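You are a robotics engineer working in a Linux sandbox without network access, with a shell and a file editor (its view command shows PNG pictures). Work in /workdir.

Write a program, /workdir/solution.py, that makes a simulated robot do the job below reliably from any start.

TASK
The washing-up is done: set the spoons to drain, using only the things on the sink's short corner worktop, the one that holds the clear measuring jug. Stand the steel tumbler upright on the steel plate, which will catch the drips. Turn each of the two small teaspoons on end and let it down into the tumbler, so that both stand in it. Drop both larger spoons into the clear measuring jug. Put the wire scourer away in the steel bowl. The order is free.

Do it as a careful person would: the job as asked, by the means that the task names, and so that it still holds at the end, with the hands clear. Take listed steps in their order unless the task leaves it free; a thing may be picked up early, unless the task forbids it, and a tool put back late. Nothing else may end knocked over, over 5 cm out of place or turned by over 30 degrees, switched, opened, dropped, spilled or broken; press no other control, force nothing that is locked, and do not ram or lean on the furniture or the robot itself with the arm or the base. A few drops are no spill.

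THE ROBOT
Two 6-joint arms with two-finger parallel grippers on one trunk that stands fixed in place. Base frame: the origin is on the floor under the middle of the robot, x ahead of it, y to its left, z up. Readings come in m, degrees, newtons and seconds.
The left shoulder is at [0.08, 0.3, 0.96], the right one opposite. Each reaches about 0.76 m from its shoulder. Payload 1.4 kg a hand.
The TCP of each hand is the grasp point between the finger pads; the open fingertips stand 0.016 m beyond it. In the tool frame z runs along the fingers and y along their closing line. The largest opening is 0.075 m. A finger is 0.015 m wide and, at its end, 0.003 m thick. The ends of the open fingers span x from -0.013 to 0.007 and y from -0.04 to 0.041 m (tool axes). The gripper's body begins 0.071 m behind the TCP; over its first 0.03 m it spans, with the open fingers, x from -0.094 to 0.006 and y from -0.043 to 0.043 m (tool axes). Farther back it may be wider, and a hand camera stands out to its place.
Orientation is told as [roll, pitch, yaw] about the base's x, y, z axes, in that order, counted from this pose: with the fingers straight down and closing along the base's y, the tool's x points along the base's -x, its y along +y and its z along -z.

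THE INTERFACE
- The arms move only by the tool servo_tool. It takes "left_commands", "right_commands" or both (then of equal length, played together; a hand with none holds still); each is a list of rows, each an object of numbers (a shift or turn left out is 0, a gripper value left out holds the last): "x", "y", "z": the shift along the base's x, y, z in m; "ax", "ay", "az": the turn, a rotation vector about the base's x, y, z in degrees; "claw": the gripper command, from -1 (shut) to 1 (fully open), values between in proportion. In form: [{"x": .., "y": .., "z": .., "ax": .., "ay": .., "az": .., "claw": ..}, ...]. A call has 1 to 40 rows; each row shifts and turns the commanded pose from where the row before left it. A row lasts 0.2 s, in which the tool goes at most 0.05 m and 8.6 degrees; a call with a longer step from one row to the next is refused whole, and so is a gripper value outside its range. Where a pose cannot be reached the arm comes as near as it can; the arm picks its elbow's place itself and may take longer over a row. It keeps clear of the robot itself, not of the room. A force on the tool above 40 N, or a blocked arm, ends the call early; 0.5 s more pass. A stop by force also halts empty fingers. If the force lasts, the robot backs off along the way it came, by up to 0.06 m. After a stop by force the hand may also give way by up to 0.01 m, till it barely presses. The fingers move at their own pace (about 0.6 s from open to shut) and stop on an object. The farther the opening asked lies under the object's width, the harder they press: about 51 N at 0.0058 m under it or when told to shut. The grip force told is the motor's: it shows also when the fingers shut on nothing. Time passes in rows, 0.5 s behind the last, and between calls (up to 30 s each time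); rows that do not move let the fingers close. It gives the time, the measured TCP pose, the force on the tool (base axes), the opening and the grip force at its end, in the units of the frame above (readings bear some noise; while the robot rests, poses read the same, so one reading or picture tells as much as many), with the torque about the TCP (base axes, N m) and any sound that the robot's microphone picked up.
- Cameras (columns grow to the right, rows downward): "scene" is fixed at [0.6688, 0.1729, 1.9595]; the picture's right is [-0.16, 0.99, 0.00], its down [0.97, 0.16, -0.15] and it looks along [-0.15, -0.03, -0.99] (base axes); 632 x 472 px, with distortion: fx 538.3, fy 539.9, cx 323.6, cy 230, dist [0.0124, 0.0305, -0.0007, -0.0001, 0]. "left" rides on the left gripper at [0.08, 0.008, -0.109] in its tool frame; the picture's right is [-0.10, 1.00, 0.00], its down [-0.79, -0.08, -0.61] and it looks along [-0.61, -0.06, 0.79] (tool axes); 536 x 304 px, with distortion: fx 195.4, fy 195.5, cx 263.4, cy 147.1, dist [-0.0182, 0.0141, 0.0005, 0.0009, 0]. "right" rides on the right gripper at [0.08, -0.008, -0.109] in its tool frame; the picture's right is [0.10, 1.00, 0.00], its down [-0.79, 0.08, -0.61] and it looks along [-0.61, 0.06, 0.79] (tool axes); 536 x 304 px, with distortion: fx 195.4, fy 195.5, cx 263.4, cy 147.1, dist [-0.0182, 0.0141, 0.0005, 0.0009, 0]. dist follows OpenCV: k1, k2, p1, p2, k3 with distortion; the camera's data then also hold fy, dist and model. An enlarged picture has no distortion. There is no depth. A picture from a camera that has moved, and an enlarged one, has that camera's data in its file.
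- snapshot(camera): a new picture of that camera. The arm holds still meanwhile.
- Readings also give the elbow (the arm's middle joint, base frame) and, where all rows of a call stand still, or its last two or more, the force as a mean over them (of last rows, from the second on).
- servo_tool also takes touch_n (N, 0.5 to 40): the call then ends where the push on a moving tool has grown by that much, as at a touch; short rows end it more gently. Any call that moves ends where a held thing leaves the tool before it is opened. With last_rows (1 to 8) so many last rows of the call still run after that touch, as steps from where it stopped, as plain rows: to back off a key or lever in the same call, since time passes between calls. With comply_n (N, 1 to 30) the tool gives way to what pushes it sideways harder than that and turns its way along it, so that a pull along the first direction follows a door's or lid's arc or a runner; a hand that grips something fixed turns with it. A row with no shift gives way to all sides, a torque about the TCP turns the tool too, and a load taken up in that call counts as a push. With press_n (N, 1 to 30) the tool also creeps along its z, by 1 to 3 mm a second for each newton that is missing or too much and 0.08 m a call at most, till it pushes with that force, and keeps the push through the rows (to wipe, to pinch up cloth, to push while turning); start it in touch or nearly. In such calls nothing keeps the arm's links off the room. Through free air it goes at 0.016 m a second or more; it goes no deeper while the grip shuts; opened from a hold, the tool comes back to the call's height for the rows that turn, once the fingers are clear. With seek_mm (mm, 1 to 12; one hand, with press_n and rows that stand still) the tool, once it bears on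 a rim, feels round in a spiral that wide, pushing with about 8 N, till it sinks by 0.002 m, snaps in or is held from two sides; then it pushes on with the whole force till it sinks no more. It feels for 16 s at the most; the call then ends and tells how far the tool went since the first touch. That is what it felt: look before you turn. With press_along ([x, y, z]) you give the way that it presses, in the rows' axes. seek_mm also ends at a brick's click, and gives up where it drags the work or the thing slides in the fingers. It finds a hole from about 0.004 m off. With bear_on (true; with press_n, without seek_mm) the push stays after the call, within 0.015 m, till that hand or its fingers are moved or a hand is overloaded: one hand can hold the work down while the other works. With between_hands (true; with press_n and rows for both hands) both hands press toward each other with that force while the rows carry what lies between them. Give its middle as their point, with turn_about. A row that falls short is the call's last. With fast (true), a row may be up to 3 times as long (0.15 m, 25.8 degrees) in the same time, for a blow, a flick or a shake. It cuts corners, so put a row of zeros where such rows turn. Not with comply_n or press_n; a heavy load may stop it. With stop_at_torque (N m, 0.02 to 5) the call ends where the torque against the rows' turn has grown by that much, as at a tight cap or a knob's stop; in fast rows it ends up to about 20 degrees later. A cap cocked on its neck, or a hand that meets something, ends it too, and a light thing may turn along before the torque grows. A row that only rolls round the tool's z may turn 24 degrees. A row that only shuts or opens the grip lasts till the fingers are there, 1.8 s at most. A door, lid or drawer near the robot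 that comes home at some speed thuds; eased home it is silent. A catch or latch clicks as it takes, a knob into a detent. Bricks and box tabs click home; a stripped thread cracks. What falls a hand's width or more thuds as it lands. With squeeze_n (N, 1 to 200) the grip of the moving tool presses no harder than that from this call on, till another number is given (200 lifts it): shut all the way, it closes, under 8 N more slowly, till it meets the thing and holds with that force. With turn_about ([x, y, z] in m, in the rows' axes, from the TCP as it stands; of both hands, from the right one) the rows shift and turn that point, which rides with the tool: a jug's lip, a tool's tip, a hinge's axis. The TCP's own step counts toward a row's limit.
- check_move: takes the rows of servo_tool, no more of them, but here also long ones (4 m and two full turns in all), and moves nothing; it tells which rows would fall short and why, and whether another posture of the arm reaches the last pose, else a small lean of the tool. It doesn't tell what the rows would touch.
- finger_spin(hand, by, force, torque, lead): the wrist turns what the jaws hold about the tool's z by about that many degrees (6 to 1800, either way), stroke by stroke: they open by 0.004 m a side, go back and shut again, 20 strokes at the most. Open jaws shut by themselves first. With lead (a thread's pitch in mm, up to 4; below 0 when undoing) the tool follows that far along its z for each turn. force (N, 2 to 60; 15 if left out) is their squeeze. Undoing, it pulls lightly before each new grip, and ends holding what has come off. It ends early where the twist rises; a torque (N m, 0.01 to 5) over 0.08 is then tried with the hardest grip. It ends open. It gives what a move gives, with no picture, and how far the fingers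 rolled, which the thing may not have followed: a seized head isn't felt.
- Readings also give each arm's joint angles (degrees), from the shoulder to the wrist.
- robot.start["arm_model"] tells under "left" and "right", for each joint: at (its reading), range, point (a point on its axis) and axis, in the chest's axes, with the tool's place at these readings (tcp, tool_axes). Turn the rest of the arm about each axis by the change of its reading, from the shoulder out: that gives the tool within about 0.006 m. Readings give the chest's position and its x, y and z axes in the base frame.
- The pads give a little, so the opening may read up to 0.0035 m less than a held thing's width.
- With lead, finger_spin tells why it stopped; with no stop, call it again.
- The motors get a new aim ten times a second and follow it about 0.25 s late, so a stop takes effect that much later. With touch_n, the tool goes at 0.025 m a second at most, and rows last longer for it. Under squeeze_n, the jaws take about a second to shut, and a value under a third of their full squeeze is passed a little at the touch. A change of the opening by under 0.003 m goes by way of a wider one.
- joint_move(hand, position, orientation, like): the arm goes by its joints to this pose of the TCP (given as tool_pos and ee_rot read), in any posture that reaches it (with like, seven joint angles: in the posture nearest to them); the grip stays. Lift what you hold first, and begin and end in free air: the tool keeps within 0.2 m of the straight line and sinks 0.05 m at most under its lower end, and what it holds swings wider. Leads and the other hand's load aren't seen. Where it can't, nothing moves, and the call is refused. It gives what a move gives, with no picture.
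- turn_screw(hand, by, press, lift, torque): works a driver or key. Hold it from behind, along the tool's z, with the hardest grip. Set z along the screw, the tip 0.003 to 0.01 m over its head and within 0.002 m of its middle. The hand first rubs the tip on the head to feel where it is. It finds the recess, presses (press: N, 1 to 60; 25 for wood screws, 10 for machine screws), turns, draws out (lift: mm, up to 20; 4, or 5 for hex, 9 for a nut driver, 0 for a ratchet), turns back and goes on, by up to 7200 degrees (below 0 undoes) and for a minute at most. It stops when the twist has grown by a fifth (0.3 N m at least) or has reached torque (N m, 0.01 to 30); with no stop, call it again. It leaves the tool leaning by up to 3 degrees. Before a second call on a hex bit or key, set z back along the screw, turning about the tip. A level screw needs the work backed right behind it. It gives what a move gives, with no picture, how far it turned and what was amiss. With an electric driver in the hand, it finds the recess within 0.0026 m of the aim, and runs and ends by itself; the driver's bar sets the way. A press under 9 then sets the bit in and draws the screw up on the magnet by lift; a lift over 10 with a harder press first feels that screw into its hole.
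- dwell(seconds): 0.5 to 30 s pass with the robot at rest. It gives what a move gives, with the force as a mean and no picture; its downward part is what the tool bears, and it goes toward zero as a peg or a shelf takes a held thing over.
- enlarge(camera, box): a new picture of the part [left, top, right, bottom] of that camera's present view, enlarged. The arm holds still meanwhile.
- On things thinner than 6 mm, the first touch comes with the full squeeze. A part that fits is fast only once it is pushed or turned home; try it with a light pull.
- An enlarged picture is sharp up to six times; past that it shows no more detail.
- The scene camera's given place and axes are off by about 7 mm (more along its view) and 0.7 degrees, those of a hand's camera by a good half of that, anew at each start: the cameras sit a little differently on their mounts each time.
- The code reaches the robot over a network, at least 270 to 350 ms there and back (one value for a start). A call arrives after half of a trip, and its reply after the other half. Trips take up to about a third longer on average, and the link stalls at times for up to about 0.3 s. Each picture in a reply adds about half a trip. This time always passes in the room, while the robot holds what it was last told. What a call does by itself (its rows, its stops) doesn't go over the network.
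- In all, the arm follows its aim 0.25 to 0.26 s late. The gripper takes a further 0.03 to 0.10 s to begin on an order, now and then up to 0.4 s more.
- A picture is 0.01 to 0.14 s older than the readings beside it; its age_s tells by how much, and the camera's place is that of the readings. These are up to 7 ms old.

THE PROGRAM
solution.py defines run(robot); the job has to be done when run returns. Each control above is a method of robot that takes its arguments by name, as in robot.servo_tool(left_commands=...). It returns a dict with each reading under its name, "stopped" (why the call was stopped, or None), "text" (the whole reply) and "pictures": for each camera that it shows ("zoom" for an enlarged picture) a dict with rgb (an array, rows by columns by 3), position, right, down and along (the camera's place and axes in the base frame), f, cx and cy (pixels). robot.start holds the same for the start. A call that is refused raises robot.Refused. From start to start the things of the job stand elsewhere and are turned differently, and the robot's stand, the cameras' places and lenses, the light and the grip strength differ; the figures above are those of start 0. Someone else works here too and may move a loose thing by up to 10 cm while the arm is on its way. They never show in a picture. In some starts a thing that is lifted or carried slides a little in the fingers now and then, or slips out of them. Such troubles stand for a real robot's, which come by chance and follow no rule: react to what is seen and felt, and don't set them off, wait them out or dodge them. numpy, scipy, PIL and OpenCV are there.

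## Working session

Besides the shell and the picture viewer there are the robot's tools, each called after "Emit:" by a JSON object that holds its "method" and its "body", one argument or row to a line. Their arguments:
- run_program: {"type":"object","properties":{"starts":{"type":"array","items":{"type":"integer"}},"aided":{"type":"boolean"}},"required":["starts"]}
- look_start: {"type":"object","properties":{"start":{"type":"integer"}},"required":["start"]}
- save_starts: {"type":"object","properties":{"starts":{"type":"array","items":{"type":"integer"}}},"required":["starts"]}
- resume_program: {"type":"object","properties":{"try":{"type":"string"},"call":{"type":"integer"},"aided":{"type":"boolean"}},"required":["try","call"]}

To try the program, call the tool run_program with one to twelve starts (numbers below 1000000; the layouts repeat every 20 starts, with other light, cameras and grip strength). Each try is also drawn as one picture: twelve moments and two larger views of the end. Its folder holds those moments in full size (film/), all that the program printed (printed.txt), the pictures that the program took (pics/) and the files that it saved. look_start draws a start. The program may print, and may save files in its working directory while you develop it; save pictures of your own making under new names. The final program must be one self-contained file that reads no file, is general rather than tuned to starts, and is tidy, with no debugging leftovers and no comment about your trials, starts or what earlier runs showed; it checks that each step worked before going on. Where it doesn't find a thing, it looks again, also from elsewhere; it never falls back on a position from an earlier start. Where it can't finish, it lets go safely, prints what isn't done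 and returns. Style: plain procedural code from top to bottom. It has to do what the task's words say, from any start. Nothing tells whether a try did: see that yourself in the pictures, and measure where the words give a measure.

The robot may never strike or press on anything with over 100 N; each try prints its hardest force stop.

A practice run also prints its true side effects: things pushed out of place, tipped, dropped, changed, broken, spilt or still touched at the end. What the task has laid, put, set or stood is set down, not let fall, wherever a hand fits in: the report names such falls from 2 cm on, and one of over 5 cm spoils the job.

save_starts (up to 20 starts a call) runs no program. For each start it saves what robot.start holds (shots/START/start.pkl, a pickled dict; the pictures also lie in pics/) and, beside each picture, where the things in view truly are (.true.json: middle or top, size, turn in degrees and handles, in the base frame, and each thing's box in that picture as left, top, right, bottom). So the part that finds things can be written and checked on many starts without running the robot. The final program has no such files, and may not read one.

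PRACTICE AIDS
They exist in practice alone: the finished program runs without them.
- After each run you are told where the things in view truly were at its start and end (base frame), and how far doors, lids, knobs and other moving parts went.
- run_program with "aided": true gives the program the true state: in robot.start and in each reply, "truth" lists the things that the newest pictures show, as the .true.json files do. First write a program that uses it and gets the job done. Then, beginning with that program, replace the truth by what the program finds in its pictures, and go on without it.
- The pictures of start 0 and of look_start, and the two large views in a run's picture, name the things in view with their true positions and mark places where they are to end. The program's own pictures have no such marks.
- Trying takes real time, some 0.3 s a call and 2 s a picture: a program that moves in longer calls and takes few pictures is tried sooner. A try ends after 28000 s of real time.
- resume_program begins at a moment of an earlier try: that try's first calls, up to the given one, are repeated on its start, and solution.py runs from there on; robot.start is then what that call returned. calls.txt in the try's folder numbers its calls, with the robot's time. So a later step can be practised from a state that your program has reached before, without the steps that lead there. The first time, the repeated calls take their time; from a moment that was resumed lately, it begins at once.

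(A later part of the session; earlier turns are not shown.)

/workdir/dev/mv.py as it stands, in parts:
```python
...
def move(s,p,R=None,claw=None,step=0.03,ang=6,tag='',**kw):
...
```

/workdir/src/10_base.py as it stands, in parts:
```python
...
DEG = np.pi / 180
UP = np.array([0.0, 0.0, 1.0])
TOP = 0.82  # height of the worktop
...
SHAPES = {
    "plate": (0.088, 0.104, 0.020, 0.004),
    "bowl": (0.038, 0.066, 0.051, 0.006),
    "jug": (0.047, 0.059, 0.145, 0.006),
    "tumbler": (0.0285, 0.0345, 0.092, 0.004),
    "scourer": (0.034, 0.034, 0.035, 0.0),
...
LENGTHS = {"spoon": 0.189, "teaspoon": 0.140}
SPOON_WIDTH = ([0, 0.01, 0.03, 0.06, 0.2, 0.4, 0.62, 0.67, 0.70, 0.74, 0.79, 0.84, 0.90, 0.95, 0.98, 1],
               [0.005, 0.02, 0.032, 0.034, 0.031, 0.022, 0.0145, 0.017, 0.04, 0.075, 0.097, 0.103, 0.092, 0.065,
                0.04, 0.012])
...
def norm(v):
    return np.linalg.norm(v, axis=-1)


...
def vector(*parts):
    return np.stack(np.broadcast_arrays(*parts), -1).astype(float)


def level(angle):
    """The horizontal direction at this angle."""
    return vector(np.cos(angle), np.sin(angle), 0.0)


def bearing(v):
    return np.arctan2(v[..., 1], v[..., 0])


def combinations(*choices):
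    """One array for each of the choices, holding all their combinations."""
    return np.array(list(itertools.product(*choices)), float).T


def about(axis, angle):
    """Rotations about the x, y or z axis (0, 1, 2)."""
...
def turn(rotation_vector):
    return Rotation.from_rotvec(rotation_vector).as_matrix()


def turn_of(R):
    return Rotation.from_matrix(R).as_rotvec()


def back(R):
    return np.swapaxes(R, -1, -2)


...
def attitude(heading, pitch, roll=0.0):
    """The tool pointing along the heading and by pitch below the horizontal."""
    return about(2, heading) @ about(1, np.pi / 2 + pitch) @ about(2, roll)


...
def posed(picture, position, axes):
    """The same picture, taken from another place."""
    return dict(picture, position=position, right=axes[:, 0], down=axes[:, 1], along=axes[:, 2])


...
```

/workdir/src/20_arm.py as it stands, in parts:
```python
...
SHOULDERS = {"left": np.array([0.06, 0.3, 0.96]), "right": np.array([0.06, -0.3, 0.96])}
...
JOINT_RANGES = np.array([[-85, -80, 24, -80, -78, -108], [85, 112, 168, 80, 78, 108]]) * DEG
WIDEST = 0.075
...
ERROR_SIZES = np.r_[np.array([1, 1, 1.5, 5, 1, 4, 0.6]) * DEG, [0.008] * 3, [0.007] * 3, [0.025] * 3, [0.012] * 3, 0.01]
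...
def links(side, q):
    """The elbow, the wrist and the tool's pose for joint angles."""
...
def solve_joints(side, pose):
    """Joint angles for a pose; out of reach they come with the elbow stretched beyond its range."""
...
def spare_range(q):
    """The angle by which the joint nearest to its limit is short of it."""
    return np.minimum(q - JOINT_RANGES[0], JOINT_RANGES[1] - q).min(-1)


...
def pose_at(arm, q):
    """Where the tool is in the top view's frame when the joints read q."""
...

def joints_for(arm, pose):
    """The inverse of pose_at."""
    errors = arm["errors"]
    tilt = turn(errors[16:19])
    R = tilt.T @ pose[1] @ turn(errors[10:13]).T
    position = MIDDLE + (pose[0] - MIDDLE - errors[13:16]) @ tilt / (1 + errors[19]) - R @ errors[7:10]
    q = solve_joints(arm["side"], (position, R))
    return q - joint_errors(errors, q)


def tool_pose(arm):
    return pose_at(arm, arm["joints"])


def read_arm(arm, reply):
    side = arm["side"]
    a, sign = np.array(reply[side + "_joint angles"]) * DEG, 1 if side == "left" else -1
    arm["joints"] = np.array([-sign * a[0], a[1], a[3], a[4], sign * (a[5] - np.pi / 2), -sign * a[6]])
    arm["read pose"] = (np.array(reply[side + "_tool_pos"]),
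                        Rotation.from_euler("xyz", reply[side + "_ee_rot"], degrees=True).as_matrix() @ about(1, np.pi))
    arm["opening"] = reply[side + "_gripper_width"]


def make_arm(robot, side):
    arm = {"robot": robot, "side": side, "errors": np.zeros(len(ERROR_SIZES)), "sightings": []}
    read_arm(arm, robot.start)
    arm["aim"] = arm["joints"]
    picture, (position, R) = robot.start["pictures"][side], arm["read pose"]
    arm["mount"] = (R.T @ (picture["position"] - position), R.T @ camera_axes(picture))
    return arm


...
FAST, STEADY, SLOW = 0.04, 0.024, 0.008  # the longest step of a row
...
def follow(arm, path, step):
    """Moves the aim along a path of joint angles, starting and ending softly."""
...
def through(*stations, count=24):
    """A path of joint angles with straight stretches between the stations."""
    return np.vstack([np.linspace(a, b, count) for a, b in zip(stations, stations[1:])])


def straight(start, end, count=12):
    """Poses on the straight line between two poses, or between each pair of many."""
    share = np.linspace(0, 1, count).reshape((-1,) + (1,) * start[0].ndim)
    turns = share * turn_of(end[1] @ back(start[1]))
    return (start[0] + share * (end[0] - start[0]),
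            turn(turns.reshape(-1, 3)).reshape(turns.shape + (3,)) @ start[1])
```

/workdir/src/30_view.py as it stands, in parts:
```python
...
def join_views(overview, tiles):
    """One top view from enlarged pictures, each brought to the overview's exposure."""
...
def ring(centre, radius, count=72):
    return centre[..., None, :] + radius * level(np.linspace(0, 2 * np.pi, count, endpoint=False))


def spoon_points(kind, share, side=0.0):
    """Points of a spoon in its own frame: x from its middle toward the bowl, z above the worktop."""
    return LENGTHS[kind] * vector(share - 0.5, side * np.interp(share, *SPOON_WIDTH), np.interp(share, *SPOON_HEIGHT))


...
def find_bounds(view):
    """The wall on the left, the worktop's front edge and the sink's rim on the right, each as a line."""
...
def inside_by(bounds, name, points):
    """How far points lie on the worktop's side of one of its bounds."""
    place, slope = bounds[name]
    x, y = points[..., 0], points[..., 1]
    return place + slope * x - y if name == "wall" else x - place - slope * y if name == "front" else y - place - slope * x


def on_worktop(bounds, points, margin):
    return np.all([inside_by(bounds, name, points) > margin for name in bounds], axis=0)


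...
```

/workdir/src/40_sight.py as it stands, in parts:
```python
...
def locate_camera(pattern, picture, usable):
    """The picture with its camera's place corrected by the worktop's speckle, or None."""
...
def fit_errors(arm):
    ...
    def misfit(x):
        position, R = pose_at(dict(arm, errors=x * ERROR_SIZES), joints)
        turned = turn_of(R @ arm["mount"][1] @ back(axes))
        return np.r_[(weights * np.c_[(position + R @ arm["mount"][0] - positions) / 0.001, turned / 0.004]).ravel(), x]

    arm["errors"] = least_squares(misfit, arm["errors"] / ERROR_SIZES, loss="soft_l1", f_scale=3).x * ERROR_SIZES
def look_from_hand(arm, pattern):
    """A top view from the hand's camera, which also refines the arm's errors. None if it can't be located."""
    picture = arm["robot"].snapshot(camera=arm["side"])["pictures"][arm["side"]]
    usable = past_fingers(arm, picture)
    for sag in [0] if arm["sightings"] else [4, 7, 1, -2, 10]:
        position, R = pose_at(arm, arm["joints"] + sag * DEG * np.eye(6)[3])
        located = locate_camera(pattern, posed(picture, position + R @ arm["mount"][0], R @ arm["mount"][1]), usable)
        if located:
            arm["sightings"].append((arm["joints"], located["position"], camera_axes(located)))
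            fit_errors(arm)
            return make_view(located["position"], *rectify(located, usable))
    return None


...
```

Emit:
{"method": "run_program", "body": {
  "starts": [41,42],
  "aided": true
}}

```text
start 41: the program ran to its end; ended at 214 s after 170 calls; force stops 0; side effects: none; picture: runs/007_start41/film.png
truly, at the start (base frame, m): steel tumbler middle [0.459, 0.498, 0.866], turned 44.0 degrees; steel dinner plate middle [0.74, 0.415, 0.83], turned 8.0 degrees; teaspoon middle [0.339, 0.461, 0.827], turned 130.0 degrees; tumbler top [0.459, 0.498, 0.824], turned 44.0 degrees; teaspoon middle [0.386, 0.357, 0.827], turned -8.0 degrees; spoon middle [0.411, 0.258, 0.829], turned -2.0 degrees; measuring jug middle [0.63, 0.173, 0.892], turned -175.0 degrees; spoon middle [0.387, 0.154, 0.829], turned 171.0 degrees; steel scourer middle [0.39, -0.011, 0.837], turned -66.0 degrees; used steel bowl middle [0.569, 0.0, 0.845], turned 102.0 degrees; tap spout middle [0.747, -0.36, 1.092], turned to 0.0 degrees (shut 0.0, open 60.0); plug middle [0.819, -0.263, 0.836], turned -90.0 degrees; tap lever middle [0.825, -0.42, 0.892], turned to 0.0 degrees (shut 0.0, open 40.0)
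truly, at the end (base frame, m): steel tumbler middle [0.459, 0.498, 0.866], turned 44.0 degrees; steel dinner plate middle [0.74, 0.415, 0.83], turned 8.0 degrees; teaspoon middle [0.339, 0.461, 0.827], turned 130.0 degrees; tumbler top [0.459, 0.498, 0.824], turned 44.0 degrees; teaspoon middle [0.386, 0.357, 0.827], turned -8.0 degrees; spoon middle [0.411, 0.258, 0.829], turned -2.0 degrees; measuring jug middle [0.638, 0.173, 0.892], turned -175.0 degrees; spoon middle [0.387, 0.154, 0.829], turned 171.0 degrees; steel scourer middle [0.39, -0.011, 0.837], turned -66.0 degrees; used steel bowl middle [0.569, 0.0, 0.845], turned 102.0 degrees
truly, parts that move: tap spout turns from 0 (shut) to 60 (open) degrees: 0 at the start, 0 to 0 on the way, 0 at the end; tap lever turns from 0 (shut) to 40 (open) degrees: 0 at the start, 0 to 0 on the way, 0 at the end

start 42: the program ran to its end; ended at 213 s after 170 calls; force stops 0; side effects: none; picture: runs/007_start42/film.png
truly, at the start (base frame, m): steel tumbler middle [0.431, 0.386, 0.866], turned 33.0 degrees; steel dinner plate middle [0.65, 0.346, 0.83], turned 94.0 degrees; teaspoon middle [0.416, 0.306, 0.827], turned -2.0 degrees; tumbler top [0.431, 0.386, 0.824], turned 33.0 degrees; teaspoon middle [0.452, 0.243, 0.827], turned 7.0 degrees; spoon middle [0.478, 0.18, 0.829], turned 0.0 degrees; measuring jug middle [0.79, 0.102, 0.892], turned 86.0 degrees; spoon middle [0.458, 0.017, 0.829], turned -99.0 degrees; steel scourer middle [0.369, -0.032, 0.837], turned 94.0 degrees; used steel bowl middle [0.586, -0.008, 0.845], turned -178.0 degrees; sink unit cupboard door middle [0.374, 0.218, 0.47], turned to 0.0 degrees (shut 0.0, open 94.0)
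truly, at the end (base frame, m): steel tumbler middle [0.431, 0.386, 0.866], turned 33.0 degrees; steel dinner plate middle [0.65, 0.346, 0.83], turned 94.0 degrees; teaspoon middle [0.416, 0.306, 0.827], turned -2.0 degrees; tumbler top [0.431, 0.386, 0.824], turned 33.0 degrees; teaspoon middle [0.452, 0.243, 0.827], turned 7.0 degrees; spoon middle [0.478, 0.18, 0.829], turned 0.0 degrees; measuring jug middle [0.79, 0.102, 0.892], turned 86.0 degrees; spoon middle [0.458, 0.017, 0.829], turned -99.0 degrees; steel scourer middle [0.369, -0.032, 0.837], turned 94.0 degrees; used steel bowl middle [0.586, -0.008, 0.845], turned -178.0 degrees; plug middle [0.869, -0.179, 0.836], turned -90.0 degrees
truly, parts that move: sink unit cupboard door turns from 0 (shut) to 94 (open) degrees: 0 at the start, 0 to 0 on the way, 0 at the end
```

```bash
cd /workdir; cat runs/007_start41/out.txt runs/007_start42/out.txt
```

```text
mount True [2.6 1.5 4.1]
(-10, 0.66, 1.08, 30, -90) True [6.9 4.5 2.8] 4.1
(-25, 0.6, 1.06, 45, 90) True [-1.1  5.6  2.5] 6.8
(-10, 0.45, 1.0, 60, -40) True [2.1 0.3 0.6] 3.3
(-30, 0.42, 0.98, 75, 90) True [ 0.2 -0.1  1.2] 4.5
(0, 0.38, 0.97, 85, 0) True [ 0.9 -0.9 -0.6] 4.0
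(-30, 0.3, 0.98, 80, 0) True [-0.8  1.6 -1.4] 3.3
errors [-0.37  0.09  0.08 -0.34  1.52 -2.68  0.5 ] [ 1.3  1.4 -3.8] [ 0.41  0.55 -0.03] [10.8  7.6 -1.1]
pose (-20, 0.42, 0.97, 80, 0) [-21.2  33.1  62.7  73.7  -1.1   1.1] [-0.2  -0.96  0.74 -0.4   0.22  0.05]
0 [-0.1 -0.3  0.   0.1  0.  -0.1  0.   0.  -0.1 -0.4 -0.4 -0.2] others [ 0.   0.4  0.1 -0.3 -0.1  0. ]
1 [-0.76 -1.06 -0.56 -0.06  0.34  0.44  0.54  0.84  0.54 -0.06 -0.46 -0.96] others [-0.2 -0.4  0.   0.3 -0.1  0. ]
2 [0.34 0.34 0.74 0.84 0.84 0.54 0.54 0.54 0.84 0.54 0.34 0.04] others [ 0.2  0.6 -0.8  0.   0.  -0.1]
3 [-0.6 -0.4 -0.1 -0.3  0.3  0.1  0.   0.   0.5 -0.4 -0.8 -0.6] others [ 0.1  0.   0.5 -0.2  0.   0. ]
4 [-0.38 -0.28  0.12  0.32  0.42  0.02  0.32  0.52  0.32 -0.18 -0.18 -0.48] others [-0.1  0.   0.1  0.  -0.5  0.1]
5 [-0.45 -0.55 -0.05  0.25  0.35  0.15  0.35  0.05  0.35 -0.25 -0.45 -0.35] others [ 0.1 -0.1  0.   0.1  0.4 -0.4]
pose (-10, 0.68, 1.05, 20, 0) [-11.   46.2  50.   13.8   0.    1.8] [-0.35 -1.37  1.48  0.08  0.07 -0.12]
0 [-0.35 -0.15  0.15  0.05 -0.05  0.05  0.05 -0.05  0.05 -0.35 -0.25 -0.15] others [ 0.2  0.6 -0.9 -0.6 -0.1  0.2]
1 [-1.17 -1.07 -0.67 -0.07  0.43  0.73  0.43  0.83  0.13 -0.37 -0.87 -1.27] others [-0.1 -0.5  1.  -0.6  0.   0. ]
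2 [0.38 0.78 1.38 0.88 1.48 0.58 0.48 0.88 1.38 0.78 0.38 0.08] others [ 0.1  0.8 -1.5  0.8  0.   0. ]
3 [-1.32 -1.22 -0.62 -0.62 -0.22 -0.52  0.08 -0.32 -0.22 -0.72 -1.22 -1.22] others [ 0.1  0.   1.  -0.9  0.   0.1]
4 [-0.23 -0.13  0.37  0.47  0.27  0.47  0.37  0.27  0.47 -0.03 -0.23 -0.43] others [-0.1  0.  -0.6  1.  -0.4 -0.1]
5 [-0.12 -0.22  0.28  0.38  0.38  0.28  0.68  0.48  0.48 -0.02 -0.12 -0.12] others [-0.1  0.1  0.2 -0.2  0.5 -0.2]
mount True [-2.5  0.5  3. ]
(-10, 0.66, 1.08, 30, -90) True [ 8.6  2.9 -8.4] 3.3
(-25, 0.6, 1.06, 45, 90) True [ 1.1  5.3 -1. ] 7.4
(-10, 0.45, 1.0, 60, -40) True [0.1 2.8 0.7] 2.8
(-30, 0.42, 0.98, 75, 90) True [ 2.5 -1.3  0.8] 4.3
(0, 0.38, 0.97, 85, 0) True [ 0.5 -0.4  0. ] 2.8
(-30, 0.3, 0.98, 80, 0) True [-0.2  1.3 -1.4] 2.8
errors [-0.16  0.51  0.14  2.11 -0.25 -1.    0.6 ] [ 2.3  0.6 -3.9] [ 0.32 -0.2  -0.01] [16.9  9.4  0.7]
pose (-20, 0.42, 0.97, 80, 0) [-22.   32.3  63.7  71.2   0.4  -1.2] [-0.53 -0.52 -0.02  0.1   0.1  -0.36]
0 [-0.53 -0.53 -0.33 -0.03 -0.03 -0.03 -0.03 -0.03  0.07 -0.23 -0.43 -0.43] others [ 0.1  0.1  0.1 -0.2  0.1  0.2]
1 [-0.82 -0.72 -0.22  0.28  0.78  0.68  0.98  1.08  0.58  0.08 -0.32 -0.72] others [ 0.2 -0.3  0.1  0.  -0.2  0.1]
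2 [-0.12 -0.02  0.48  0.08  0.58  0.78 -0.02  0.28  0.28 -0.02 -0.42 -0.12] others [ 0.   0.6 -0.3  0.2  0.1  0. ]
3 [-0.2 -0.3  0.3  0.3  0.4  0.5  0.4  0.2  0.2 -0.3 -0.4 -0.5] others [ 0.   0.   0.4 -0.6  0.   0. ]
4 [-0.1 -0.3  0.1  0.3  0.5  0.5  0.2  0.7  0.4 -0.  -0.2 -0.4] others [-0.1  0.2 -0.4  0.7 -0.5  0. ]
5 [-0.26 -0.46 -0.06  0.14  0.34  0.04  0.34  0.04  0.14 -0.26 -0.46 -0.46] others [ 0.1  0.   0.   0.   0.6 -0.4]
pose (-10, 0.68, 1.05, 20, 0) [-11.3  44.1  52.7  10.6   1.7  -0. ] [-0.3  -0.95  0.75  0.31  0.08 -0.08]
0 [-0.2 -0.3 -0.   0.2  0.2 -0.   0.1  0.1  0.1 -0.1 -0.3 -0.3] others [ 0.   0.4 -0.8 -0.3  0.1 -0.1]
1 [-0.35 -0.45  0.05  0.45  0.85  1.25  0.85  0.85  0.95  0.55  0.05 -0.45] others [0.  0.1 0.2 0.  0.  0.2]
2 [-0.05 -0.35  0.15  0.45  0.45  0.45  0.15  0.35  0.45  0.15  0.05  0.05] others [ 0.1  0.2 -0.1 -0.3  0.   0. ]
3 [-0.29  0.01  0.21  0.01  0.51  0.21  0.01  0.51  0.31 -0.19 -0.69 -0.89] others [ 0.   0.   0.8 -0.6  0.1  0. ]
4 [ 0.08 -0.32  0.08  0.58  0.28  0.58  0.48  0.58  0.58 -0.02 -0.02 -0.42] others [ 0.   0.  -0.7  1.1 -0.7  0. ]
5 [-0.18 -0.28  0.22  0.12  0.42  0.12  0.42  0.02  0.22 -0.18 -0.38 -0.58] others [-0.1  0.   0.2 -0.5  0.7 -0.6]
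```

```bash
cd /workdir; python3 - <<'E'
import re
s=open('src/20_arm.py').read()
old=s[s.index('def read_arm'):s.index('def make_arm')]
new='''def read_pose(reply, side):
    R = Rotation.from_euler("xyz", reply[side + "_ee_rot"], degrees=True).as_matrix() @ about(1, np.pi)
    return np.array(reply[side + "_tool_pos"]), R


def read_arm(arm, reply):
    """The joint angles are worked out from the tool's pose, which is told more finely."""
    arm["joints"] = solve_joints(arm["side"], read_pose(reply, arm["side"]))
    arm["opening"] = reply[arm["side"] + "_gripper_width"]


'''
s=s.replace(old,new).replace('arm["read pose"]','read_pose(robot.start, side)')
s=s.replace('''def joints_for(''','''def camera_at(arm, q):
    position, R = pose_at(arm, q)
    return position + (1 + arm["errors"][19]) * R @ arm["mount"][0], R @ arm["mount"][1]


def joints_for(''')
s+='''

def slide_to(arm, pose, step):
    """Moves the tool straight to a pose, allowing for the joints' present lag behind their aim."""
    path = joints_for(arm, straight(tool_pose(arm), pose))
    if spare_range(path[-1]) < -4 * DEG:
        raise RuntimeError("a pose is out of reach")
    follow(arm, path + np.clip(arm["aim"] - arm["joints"], -2.5 * DEG, 2.5 * DEG), step)


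def settle(arm, pose, tolerance, tries=4):
    """Corrects the aim until the tool is at the pose, within a tolerance along each of the tool's axes."""
    for _ in range(tries):
        if np.all(np.abs((pose[0] - tool_pose(arm)[0]) @ pose[1]) < tolerance):
            break
        slide_to(arm, pose, SLOW)
'''
open('src/20_arm.py','w').write(s)
s=open('src/40_sight.py').read()
s=s.replace('''        position, R = pose_at(dict(arm, errors=x * ERROR_SIZES), joints)
        turned = turn_of(R @ arm["mount"][1] @ back(axes))
        return np.r_[(weights * np.c_[(position + R @ arm["mount"][0] - positions) / 0.001, turned / 0.004]).ravel(), x]
''','''        position, R = camera_at(dict(arm, errors=x * ERROR_SIZES), joints)
        return np.r_[(weights * np.c_[(position - positions) / 0.001, turn_of(R @ back(axes)) / 0.004]).ravel(), x]
''')
s=s.replace('''        position, R = pose_at(arm, arm["joints"] + sag * DEG * np.eye(6)[3])
        located = locate_camera(pattern, posed(picture, position + R @ arm["mount"][0], R @ arm["mount"][1]), usable)
''','''        located = locate_camera(pattern, posed(picture, *camera_at(arm, arm["joints"] + sag * DEG * np.eye(6)[3])), usable)
''')
open('src/40_sight.py','w').write(s)
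E
cat > src/50_plan.py <<'E'
# ---------------------------------------------------------------- keeping clear

TRUNK = ((-0.2, -0.36, 0.0), (0.1, 0.36, 0.98))
NO_LOAD = np.zeros((0, 3))


def hand_shape(arm, opening, load=NO_LOAD):
    """Balls (x, y, z, radius) in the tool's frame for the gripper and its load; thin parts have no radius."""
    z = np.arange(0.016, -0.056, -0.005)
    edge = np.interp(z, [-0.05, -0.04, -0.02, 0.016], [-0.108, -0.09, -0.055, -0.013])
    outer = opening / 2 + np.interp(z, [-0.055, -0.005, 0.016], [0.033, 0.007, 0.003])
    finger = np.vstack([vector(x, y, z, 0) for x, y in ((0.007, opening / 2), (0.007, outer), (edge, opening / 2),
                                                        (edge / 2, outer))])
    body = combinations((-0.083, -0.06, -0.035, -0.01), (-0.028, 0, 0.028), (-0.082,), (0.02,)).T
    rest = [[-0.044, 0, -0.125, 0.04], [-0.044, 0, -0.166, 0.06], [0.02, 0, -0.118, 0.012], [0.05, 0, -0.118, 0.012],
            np.r_[arm["mount"][0] + [0.006, 0, -0.009], 0.022]]
    return np.vstack([finger, finger * [1, -1, 1, 1], body, rest, np.c_[load, np.zeros(len(load))]])


def box_distance(points, low, high):
    return norm(np.maximum(np.maximum(low - points, points - high), 0))


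def distance_from(thing, points, thin=False):
    """How far points are from a thing. Points marked as thin may be inside a vessel."""
    kind, local = thing["kind"], (points - thing["at"]) @ about(2, thing["yaw"])
    if kind in LENGTHS:
        local = local / LENGTHS[kind]
        return LENGTHS[kind] * np.minimum(box_distance(local, (-0.5, -0.034, 0), (0.2, 0.034, 0.1)),
                                          box_distance(local, (0.2, -0.103, 0), (0.5, 0.103, 0.1)))
    foot, rim, height, _ = SHAPES[kind]
    if thing.get("lying"):
        return box_distance(local, (-height / 2, -rim, 0), (height / 2, rim, 2 * rim))
    waist = 0.058 if kind == "bowl" else 0.6 * foot + 0.4 * rim
    beside = norm(local[..., :2]) - np.interp(local[..., 2], [0, 0.4 * height, height], [foot, waist, rim])
    above = np.maximum(local[..., 2] - height, 0)
    distance = np.hypot(np.where(thin, beside, np.maximum(beside, 0)), above)
    if kind == "jug":
        distance = np.minimum(distance, box_distance(local, (0.056, -0.014, 0.03), (0.103, 0.014, 0.137)))
        distance = np.minimum(distance, box_distance(local, (-0.073, -0.015, 0.125), (-0.058, 0.015, 0.145)))
    if thing.get("spoons") and thin is False:
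        distance = np.minimum(distance, np.hypot(np.maximum(beside - 0.02, 0), np.maximum(above - 0.035, 0)))
    return distance


def clearance(arm, scene, q, shape, target=None, landing=False):
    """The least gap between the arm and the room. When landing, the thin parts may reach the worktop."""
    position, R = pose_at(arm, q)
    elbow, knuckle, _ = links(arm["side"], q)
    points = np.concatenate([position[..., None, :] + shape[:, :3] @ back(R), np.stack([elbow, knuckle], -2)], -2)
    radii = np.r_[shape[:, 3], 0.055, 0.05]
    gaps = np.where(landing & (radii == 0), 1.0, points[..., 2] - TOP)
    gaps = np.minimum(gaps, np.minimum(inside_by(scene["bounds"], "wall", points), box_distance(points, *TRUNK)))
    for thing in scene["things"]:
        near = (norm(points[..., :2] - thing["at"][:2]) < 0.15 + radii) & (points[..., 2] < TOP + 0.22 + radii)
        thin = np.broadcast_to(radii == 0, near.shape)[near] if thing is target else False
        gaps[near] = np.minimum(gaps[near], distance_from(thing, points[near], thin))
    return (gaps - radii).min(-1)


def apart_from(scene, thing):
    return dict(scene, things=[other for other in scene["things"] if other is not thing])


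def crowding(room, least, ample):
    """A cost that is 0 with ample room, 1 with the least, and infinite with less."""
    return np.where(room < least, np.inf, np.clip((ample - room) / (ample - least), 0, 1) ** 2)


def choose(arm, scene, poses, costs, shape, target=None):
    """Index and cost of the best of many short moves, given as poses by step and by move."""
    q = joints_for(arm, poses)
    costs = costs + 1.5 * crowding(spare_range(q).min(0), 0, 8 * DEG)
    order, best, least = np.argsort(costs), 0, np.inf
    for first in range(0, len(order), 30):
        some = order[first:first + 30]
        if costs[some[0]] >= least:
            break
        gaps = clearance(arm, scene, q[:, some], shape, target, landing=True).min(0)
        totals = costs[some] + 5 * crowding(gaps, 0.003, 0.016)
        if totals.min() < least:
            best, least = some[np.argmin(totals)], totals.min()
    return best, least


def travel(arm, scene, goal, load=NO_LOAD, step=FAST):
    """Goes to joint angles through free air, rising on the way as far as needed. A load stays over the worktop."""
    shape, start = hand_shape(arm, arm["opening"], load), arm["joints"]
    best, least = None, np.inf
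    for first, last in sorted(itertools.product((0, 5, 10, 18, 30), repeat=2), key=sum):
        cost = 0.01 * (first + last)
        if cost >= least:
            break
        raised = [np.clip(q + rise * DEG * np.array([0, -1, 0, 1, 0, 0]), *JOINT_RANGES)
                  for q, rise in ((start, first), (goal, last))]
        path = through(start, *raised, goal)
        gaps = clearance(arm, scene, path, shape)
        positions = pose_at(arm, path)[0]
        lengths = np.r_[0, norm(np.diff(positions, axis=0))]
        cost += 60 * np.sum(lengths * crowding(gaps, min(0.002, gaps[0] - 0.002), 0.04).clip(0, 1e6))
        if len(load):
            cost += 20 * np.sum(lengths * ~on_worktop(scene["bounds"], positions, 0.0))
        if cost < least:
            best, least = path, cost
    if least > 100:
        raise RuntimeError("there is no free way")
    follow(arm, best, step)


# ---------------------------------------------------------------- choosing grasps and releases

# Where a spoon may be gripped, as a share of its length, and which end then goes down (1 for the bowl).
SPOON_GRIPS = [(0.22, 1), (0.28, 1), (0.35, 1), (0.42, 1), (0.5, 1), (0.58, 1), (0.42, -1), (0.5, -1), (0.84, -1)]


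def reach_heading(arm, point):
    return bearing(point - SHOULDERS[arm["side"]])


def body_points(thing):
    """Points on a thing where it is. The first is the middle of its foot or the end of its handle."""
    kind = thing["kind"]
    if kind in LENGTHS:
        share = np.r_[0, np.linspace(0.03, 0.97, 22), 1]
        local = np.vstack([spoon_points(kind, share, -1), spoon_points(kind, share, 1)])
    else:
        foot, rim, height, _ = SHAPES[kind]
        rings = ((0, 0.015), (0.5, 0.026), (1, 0.015)) if kind == "scourer" else ((0, foot), (0.5, foot), (1, rim))
        local = np.vstack([np.zeros(3)] + [ring(share * height * UP, radius, 12) for share, radius in rings])
        if thing.get("lying"):
            local = (local - height / 2 * UP) @ about(1, np.pi / 2).T + (foot + rim) / 2 * UP
    return thing["at"] + local @ about(2, thing["yaw"]).T


def make_hold(arm, scene, thing, poses, costs, opening, pitch, end=-1):
    """The best of some grasps that hold a thing in the same way, or None.

    The thing's lower end is toward the tool's x, and it stands upright when the tool has the given pitch.
    """
    above = (poses[0] - 0.07 * poses[1][..., 2], poses[1])
    index, cost = choose(arm, apart_from(scene, thing), straight(above, poses, 4), costs, hand_shape(arm, opening))
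    if cost == np.inf:
        return None
    hold = {"arm": arm, "thing": thing, "cost": cost, "opening": opening, "pitch": pitch, "end": end,
            "above": (above[0][index], above[1][index]), "grasp": (poses[0][index], poses[1][index])}
    return dict(hold, load=load_in_hand(thing, hold["grasp"]))


def load_in_hand(thing, pose):
    """The thing's points in the tool's frame, once the fingers have centred it."""
    load = (body_points(thing) - pose[0]) @ pose[1]
    if thing["kind"] in LENGTHS:
        load[:, 1] -= np.tile(load[:, 1].reshape(2, -1).mean(0), 2)
    else:
        load[:, 1] -= load[1:, 1].mean()
    return load


def spoon_holds(arm, scene, spoon):
    """Pinches from above, with the fingers tilted along the spoon and, for more reach, across it."""
    kind, holds = spoon["kind"], []
    across = np.array([0, 5, -5, 10, -10, 20, -20, 30, -30, 40, -40]) * DEG
    for (share, end), tilt in itertools.product(SPOON_GRIPS, np.arange(-40, 21, 10) * DEG):
        if share == 0.5 and end == -1 and tilt > 0:
            continue
        pinch = spoon["at"] + about(2, spoon["yaw"]) @ spoon_points(kind, share)
        opening = 2 * LENGTHS[kind] * np.interp(share, *SPOON_WIDTH) + 0.02
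        R = turn(across[:, None] * level(spoon["yaw"])) @ attitude(spoon["yaw"] + (end > 0) * np.pi, np.pi / 2 + tilt)
        tip = np.array([-0.003 - 0.01 * np.clip(tilt / (20 * DEG), -1, 1), 0, 0.016])
        corners = combinations((-0.013, 0.007), (-opening / 2 - 0.003, opening / 2 + 0.003), (0.016,)).T - tip
        lowest = (corners @ back(R))[..., 2].min(-1)
        bite = np.minimum((pinch[2] - spoon["at"][2] - 0.0005 + lowest) / -R[:, 2, 2], 0.009)
        positions = pinch + bite[:, None] * R[..., 2] - R @ tip
        costs = 2 * crowding(bite, 0.003, 0.008) + np.abs(across) / (12 * DEG) + (tilt / (30 * DEG)) ** 2 + (share > 0.7) * 0.5
        holds.append(make_hold(arm, scene, spoon, (positions, R), costs, opening, tilt, end))
    return holds


def round_holds(arm, scene, thing):
    """Grasps across a round thing: the scourer from any side, the tumbler from the side or, lying, from above."""
    holds, swing = [], np.arange(-90, 91, 10) * DEG
    if thing.get("lying"):
        across = np.arange(-40, 41, 10) * DEG
        for tilt, along in itertools.product(np.arange(-40, 31, 10) * DEG, (0.01, 0.025)):
            R = turn(across[:, None] * level(thing["yaw"])) @ attitude(thing["yaw"], np.pi / 2 + tilt)
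            positions = thing["at"] + along * level(thing["yaw"]) + 0.03 * UP + 0 * R[..., 2]
            holds.append(make_hold(arm, scene, thing, (positions, R), np.abs(across) / (30 * DEG), WIDEST, tilt))
        return holds
    if thing["kind"] == "tumbler":
        choices = itertools.product(np.arange(10, 46, 5) * DEG, (0.055, 0.065, 0.075))
    else:
        choices = itertools.product(np.arange(50, 91, 10) * DEG, (0.021,))
    for pitch, height in choices:
        R = attitude(reach_heading(arm, thing["at"]) + swing, pitch)
        positions = thing["at"] + height * UP + (0.004 * R[..., 2] if thing["kind"] == "tumbler" else R @ [0.004, 0, 0])
        holds.append(make_hold(arm, scene, thing, (positions, R), (swing / (40 * DEG)) ** 2, WIDEST, pitch))
    return holds


def lower_end(hold):
    return hold["load"][len(hold["load"]) // 2 - 1 if hold["end"] > 0 else 0] * [1, 0, 1]


def plan_release(hold, scene, target):
    """Poses that lower the load into or onto its target, and their cost."""
    arm, kind = hold["arm"], hold["thing"]["kind"]
    _, _, height, floor = SHAPES[target["kind"]]
    swings = np.array([0, 15, -15, 35, -35]) * DEG
    if kind == "tumbler":
        swing, lean, upright, short, fall = combinations(swings, [0], [1], np.arange(0, 0.041, 0.01), [0])
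        costs = (short / 0.035) ** 2 + crowding(0.8 + short - norm(target["at"] - SHOULDERS[arm["side"]]), -1, 0.1) * 100
    elif kind == "scourer":
        swing, lean, upright, short, fall = combinations(swings, np.arange(-60, 21, 5) * DEG, [1], [0, 0.008, 0.016, 0.024],
                                                         [0.003, 0.008, 0.014, 0.02, 0.028])
        costs = (lean / (40 * DEG)) ** 2 + (short / 0.02) ** 2 + (fall / 0.012) ** 2
    else:
        room = SHAPES[target["kind"]][0] - 0.012
        swing, lean, upright, short, fall = combinations(swings, np.arange(-12, 31, 6) * DEG, [1, 0.3],
                                                         room * np.array([0, 0.35, 0.7, 1]), [0.006, 0.013, 0.02, 0.03])
        costs = (lean / (20 * DEG) - 0.6) ** 2 + (fall / (0.012 if kind == "teaspoon" else 0.02)) ** 2 + 0.2 * (1 - upright)
    heading = reach_heading(arm, target["at"]) + swing
    share = np.linspace(0, 1, 7)[:, None]
    R = attitude(heading, hold["pitch"] + lean * (upright + (1 - upright) * share))
    drift = short * (share + (1 - share) * (1 if kind == "tumbler" else 0.3))
    positions = target["at"] - drift[..., None] * level(heading)
    positions -= R @ (hold["load"][1:].mean(0) if kind == "scourer" else lower_end(hold))
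    positions[..., 2] = (target["at"][2] + (1 - share) * (height + 0.025) + share * (floor + fall)
                         - (R[..., 2, :] @ hold["load"].T).min(-1))
    shape = hand_shape(arm, letting_go(hold), hold["load"])
    index, cost = choose(arm, scene, (positions, R), costs + (swing / (30 * DEG)) ** 2, shape, target)
    return (positions[:, index], R[:, index]), cost


def letting_go(hold):
    """The opening that frees the load."""
    return hold["opening"] + (0.012 if hold["thing"]["kind"] in LENGTHS and hold["end"] < 0 else 0)


def plan_laying(hold, scene):
    """Poses that lay the load down as it lay, on free worktop within easy reach, and their cost."""
    arm, thing = hold["arm"], hold["thing"]
    heading, distance, yaw = combinations(np.arange(-60, 61, 8) * DEG, [0.3, 0.34, 0.38], np.arange(-150, 151, 30) * DEG)
    places = SHOULDERS[arm["side"]] + distance[:, None] * level(heading)
    places[:, 2] = TOP + 0.002
    R = about(2, yaw) @ hold["grasp"][1]
    positions = places + about(2, yaw) @ (hold["grasp"][0] - thing["at"])
    points = positions[:, None] + hold["load"] @ back(R)
    room = np.min([distance_from(other, points) for other in scene["things"]]
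                  + [inside_by(scene["bounds"], name, points) for name in scene["bounds"]], (0, 2))
    costs = 3 * crowding(room, 0.01, 0.08) + 2 * norm(places - thing["at"]) + 0.1 * np.abs(yaw)
    if thing.get("lying"):
        costs += 3 - 3 * np.cos(thing["yaw"] + yaw - heading)
    poses = straight((positions + 0.04 * UP, R), (positions, R), 3)
    index, cost = choose(arm, scene, poses, costs, hand_shape(arm, hold["opening"], hold["load"]))
    return (poses[0][:, index], poses[1][:, index]), cost


def plan_step(arms, scene, thing, target):
    """The best hold for bringing a thing to its target, or else for laying it where it is easier to take."""
    holds = []
    for arm in arms:
        found = (spoon_holds if thing["kind"] in LENGTHS else round_holds)(arm, scene, thing)
        holds += [dict(hold, cost=hold["cost"] + (arm["side"] == "right")) for hold in found if hold]
    scene, best, least = apart_from(scene, thing), None, np.inf
    for hold in sorted(holds, key=lambda hold: hold["cost"]):
        if hold["cost"] < least and not (thing["kind"] in LENGTHS and abs(sideways(hold)) > 0.2):
            cost = hold["cost"] + plan_release(hold, scene, target)[1]
            if cost < least:
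                best, least = dict(hold, target=target, total=cost), cost
        if hold["cost"] + 9 < least and norm(thing["at"] - SHOULDERS[hold["arm"]["side"]]) > 0.45:
            cost = hold["cost"] + 9 + plan_laying(hold, scene)[1]
            if cost < least:
                best, least = dict(hold, target=None, total=cost), cost
    return best


def sideways(hold):
    """The slope of the line along which the fingers close."""
    return hold["grasp"][1][2, 1]
E
cat > dev/t_plan.py <<'E'
import sys,pickle,glob,json,time,types; sys.path.insert(0,'dev')
for f in sorted(glob.glob('src/*.py')): exec(open(f).read())
np.set_printoptions(precision=3,suppress=True,linewidth=160)
def from_truth(tr):
    th=[]
    for u in tr:
        k=u['name'].split()[-1]
        if 'centre' in u and (k in SHAPES or k in LENGTHS):
            p=np.array(u['centre'][:2])-(0.0155*level(u['yaw']*DEG)[:2] if k=='jug' else 0)
            th.append(dict(kind=k,at=np.r_[p,TOP],yaw=u['yaw']*DEG,score=1))
    return th
def load(s):
    d=pickle.load(open(f'shots/{s}/start.pkl','rb'));robot=types.SimpleNamespace(start=d)
    b=find_bounds(join_views(d['pictures']['scene'],[]))
    return robot,dict(bounds=b,things=from_truth(json.load(open(f'shots/{s}/pics/000_scene.true.json'))['things']))
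def describe(h,scene):
    if h is None: return 'NONE'
    t=h['thing'];s=f"{t['kind'][:3]} {h['arm']['side'][0]} c{h['cost']:.1f}/{h['total']:.1f} b{h['pitch']/DEG:.0f}"
    if t['kind'] in LENGTHS: s+=f" e{h['end']} l{norm(lower_end(h))*100:.0f} g{np.arcsin(sideways(h))/DEG:.0f}"
    if h['target'] is None: return s+' RELAY'
    (p,R),c=plan_release(h,apart_from(scene,t),h['target']);tg=h['target']
    fall=(p[-1]+h['load']@R[-1].T)[:,2].min()-tg['at'][2]-SHAPES[tg['kind']][3]
    return s+f" p{-np.arcsin(R[-1][2,2])/DEG:.0f} f{fall*1000:.0f}"
if __name__=='__main__':
  for s in map(int,sys.argv[1:]) if len(sys.argv)>1 else range(20):
    robot,scene=load(s);arms=[make_arm(robot,'left'),make_arm(robot,'right')];t0=time.time();o=[]
    for a in arms: a['errors'][3]=2*DEG
    get=lambda k:[t for t in scene['things'] if t['kind']==k]
    for kind,tk in (('scourer','bowl'),('tumbler','plate'),('spoon','jug'),('teaspoon','tumbler')):
        for t in get(kind):
            tg=get(tk)[0];h=plan_step(arms if kind=='scourer' else arms[:1],scene,t,tg);o.append(describe(h,scene))
            if kind=='tumbler':
                (p,R),c=plan_release(h,apart_from(scene,t),tg);t['at']=p[-1]+R[-1]@lower_end(h);o[-1]+=f" s{norm(t['at']-tg['at'])*1000:.0f}"
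            else: scene=apart_from(scene,t);tg['spoons']=kind in LENGTHS
    print(s,' | '.join(o),'%.0fs'%(time.time()-t0),flush=True)
E
python3 dev/t_plan.py
```

```text
0 sco r c1.0/6.5 b60 p35 f20 | tum l c0.0/0.0 b25 p25 f0 s4 | spo l c1.8/2.1 b-20 e-1 l16 g-5 p-8 f6 | spo l c0.7/2.3 b-10 e1 l14 g0 p8 f20 | tea l c0.4/5.3 b20 e1 l7 g0 p32 f20 | tea l c0.0/4.7 b0 e1 l8 g0 p12 f20 59s
1 sco l c0.0/2.8 b80 p55 f14 | tum l c1.0/1.0 b30 p30 f0 s4 | spo l c0.7/0.8 b0 e-1 l16 g0 p12 f6 | spo l c1.0/2.0 b0 e1 l13 g0 p18 f13 | tea l c0.1/4.8 b10 e1 l8 g0 p22 f20 | tea l c0.5/5.2 b0 e-1 l12 g0 p12 f20 46s
2 sco l c0.0/3.4 b60 p50 f20 | tum l c0.0/0.0 b30 p30 f0 s4 | spo l c0.9/1.3 b-20 e-1 l16 g0 p-14 f6 | spo l c1.1/1.5 b-20 e-1 l16 g0 p-14 f6 | tea l c0.7/5.4 b0 e-1 l12 g0 p12 f20 | tea l c0.6/5.3 b-10 e-1 l12 g0 p2 f20 29s
3 sco l c0.0/2.8 b80 p55 f14 | tum l c2.4/3.3 b20 p20 f0 s20 | spo l c0.4/1.6 b0 e1 l13 g0 p12 f20 | spo l c0.3/1.5 b0 e1 l13 g0 p12 f20 | tea l c0.1/4.9 b-10 e1 l8 g0 p8 f20 | tea l c0.6/5.3 b-10 e-1 l12 g0 p2 f20 50s
4 sco r c1.0/6.5 b60 p35 f20 | tum l c3.3/3.6 b25 p25 f0 s11 | spo l c0.7/2.0 b-10 e1 l14 g0 p8 f20 | spo l c1.6/2.9 b-20 e1 l15 g0 p-2 f20 | tea l c1.0/5.7 b10 e-1 l11 g0 p16 f20 | tea l c0.0/4.7 b0 e1 l8 g0 p12 f20 69s
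5 sco l c0.0/5.5 b60 p35 f20 | tum l c0.0/0.0 b25 p25 f0 s4 | spo l c0.7/2.0 b-10 e1 l14 g0 p8 f20 | spo l c0.6/0.7 b-10 e-1 l16 g0 p2 f6 | tea l c1.6/6.4 b-20 e-1 l12 g5 p-2 f20 | tea l c0.5/5.2 b0 e-1 l12 g0 p12 f20 40sTraceback (most recent call last):
  File "/workdir/dev/t_plan.py", line 33, in <module>
    (p,R),c=plan_release(h,apart_from(scene,t),tg);t['at']=p[-1]+R[-1]@lower_end(h);o[-1]+=f" s{norm(t['at']-tg['at'])*1000:.0f}"
            ~~~~~~~~~~~~^^^^^^^^^^^^^^^^^^^^^^^^^^
  File "<string>", line 206, in plan_release
TypeError: 'NoneType' object is not subscriptable
```

```bash
cd /workdir; python3 - <<'E'
s=open('src/50_plan.py').read()
s=s.replace('''        thin = np.broadcast_to(radii == 0, near.shape)[near] if thing is target else False
        gaps[near] = np.minimum(gaps[near], distance_from(thing, points[near], thin))
''','''        if near.any():
            thin = np.broadcast_to(radii == 0, near.shape)[near] if thing is target or thing["kind"] == "plate" else False
            gaps[near] = np.minimum(gaps[near], distance_from(thing, points[near], thin))
''')
s=s.replace('''        near = (norm(points[..., :2] - thing["at"][:2]) < 0.15 + radii) & (points[..., 2] < TOP + 0.22 + radii)
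''','''        reach, height = (0.11, 0.18) if thing["kind"] in ("jug", "tumbler") else (0.11, 0.05)
        near = ((x - thing["at"][0]) ** 2 + (y - thing["at"][1]) ** 2 < (reach + sensed) ** 2) & (z < TOP + height + sensed)
''')
s=s.replace('''    gaps = np.where(landing & (radii == 0), 1.0, points[..., 2] - TOP)
''','''    (x, y, z), sensed = np.moveaxis(points, -1, 0), radii + (0.016 if landing else 0.04)
    gaps = np.where(landing & (radii == 0), 1.0, z - TOP)
''')
s=s.replace('''def choose(arm, scene, poses, costs, shape, target=None):''','''def choose(arm, scene, poses, costs, shape, target=None, least=np.inf):''')
s=s.replace('''    order, best, least = np.argsort(costs), 0, np.inf
''','''    order, best = np.argsort(costs)[:np.sum(costs < least)], None
''')
s=s.replace('''    return best, least


def travel''','''    return (0, np.inf) if best is None else (best, least)


def travel''')
s=s.replace('def plan_release(hold, scene, target):','def plan_release(hold, scene, target, least=np.inf):').replace('** 2, shape, target)','** 2, shape, target, least)')
s=s.replace('plan_release(hold, scene, target)[1]','plan_release(hold, scene, target, min(least, 15) - hold["cost"])[1]')
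open('src/50_plan.py','w').write(s)
s=open('src/10_base.py').read()
s=s.replace('''    return np.linalg.norm(v, axis=-1)''','''    return np.sqrt(np.einsum("...i,...i", v, v))''')
open('src/10_base.py','w').write(s)
s=open('dev/t_plan.py').read()
s=s.replace("    return robot,dict(","    b['wall']=(round((b['wall'][0]+.6*b['wall'][1]-0.008)/0.05)*0.05,0)\n    return robot,dict(")
open('dev/t_plan.py','w').write(s)
E
python3 -m cProfile -s tottime dev/t_plan.py 6 | head -24
```

```text
6 sco r c1.0/7.3 b50 p30 f28 | tum l c3.7/4.0 b25 p25 f0 s20 | spo l c2.4/4.1 b-30 e-1 l16 g-10 p-12 f20 | spo l c0.8/0.9 b-10 e-1 l16 g0 p2 f6 | tea l c1.7/2.3 b10 e1 l10 g0 p22 f6 | tea l c0.6/0.9 b-10 e-1 l12 g0 p2 f6 14s
         1072681 function calls (1055903 primitive calls) in 15.644 seconds

   Ordered by: internal time

   ncalls  tottime  percall  cumtime  percall filename:lineno(function)
      920    4.854    0.005   10.890    0.012 <string>:46(clearance)
     4766    1.895    0.000    2.844    0.001 <string>:20(box_distance)
     7257    1.094    0.000    1.094    0.000 {built-in method numpy._core._multiarray_umath.c_einsum}
     2582    1.089    0.000    3.032    0.001 <string>:24(distance_from)
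    15378    0.498    0.000    0.614    0.000 <string>:66(about)
     1840    0.435    0.000    0.990    0.001 <string>:13(links)
      360    0.424    0.001    0.943    0.003 <string>:62(joints_for)
    17967    0.336    0.000    0.336    0.000 {method 'reduce' of 'numpy.ufunc' objects}
        9    0.286    0.032    0.286    0.032 {built-in method scipy.ndimage._nd_image.geometric_transform}
      362    0.283    0.001    0.432    0.001 <string>:23(solve_joints)
     3062    0.259    0.000    0.259    0.000 {built-in method numpy._core._multiarray_umath.interp}
     7257    0.198    0.000    1.327    0.000 <string>:40(norm)
    91/88    0.194    0.002    0.206    0.002 {built-in method _imp.create_dynamic}
      980    0.166    0.000    0.166    0.000 <string>:209(inside_by)
       62    0.166    0.003   12.004    0.194 <string>:207(plan_release)
     7360    0.154    0.000    0.380    0.000 <string>:16(<genexpr>)
        1    0.140    0.140    0.185    0.185 <string>:108(project)
     3491    0.131    0.000    0.140    0.000 shape_base.py:380(stack)
```

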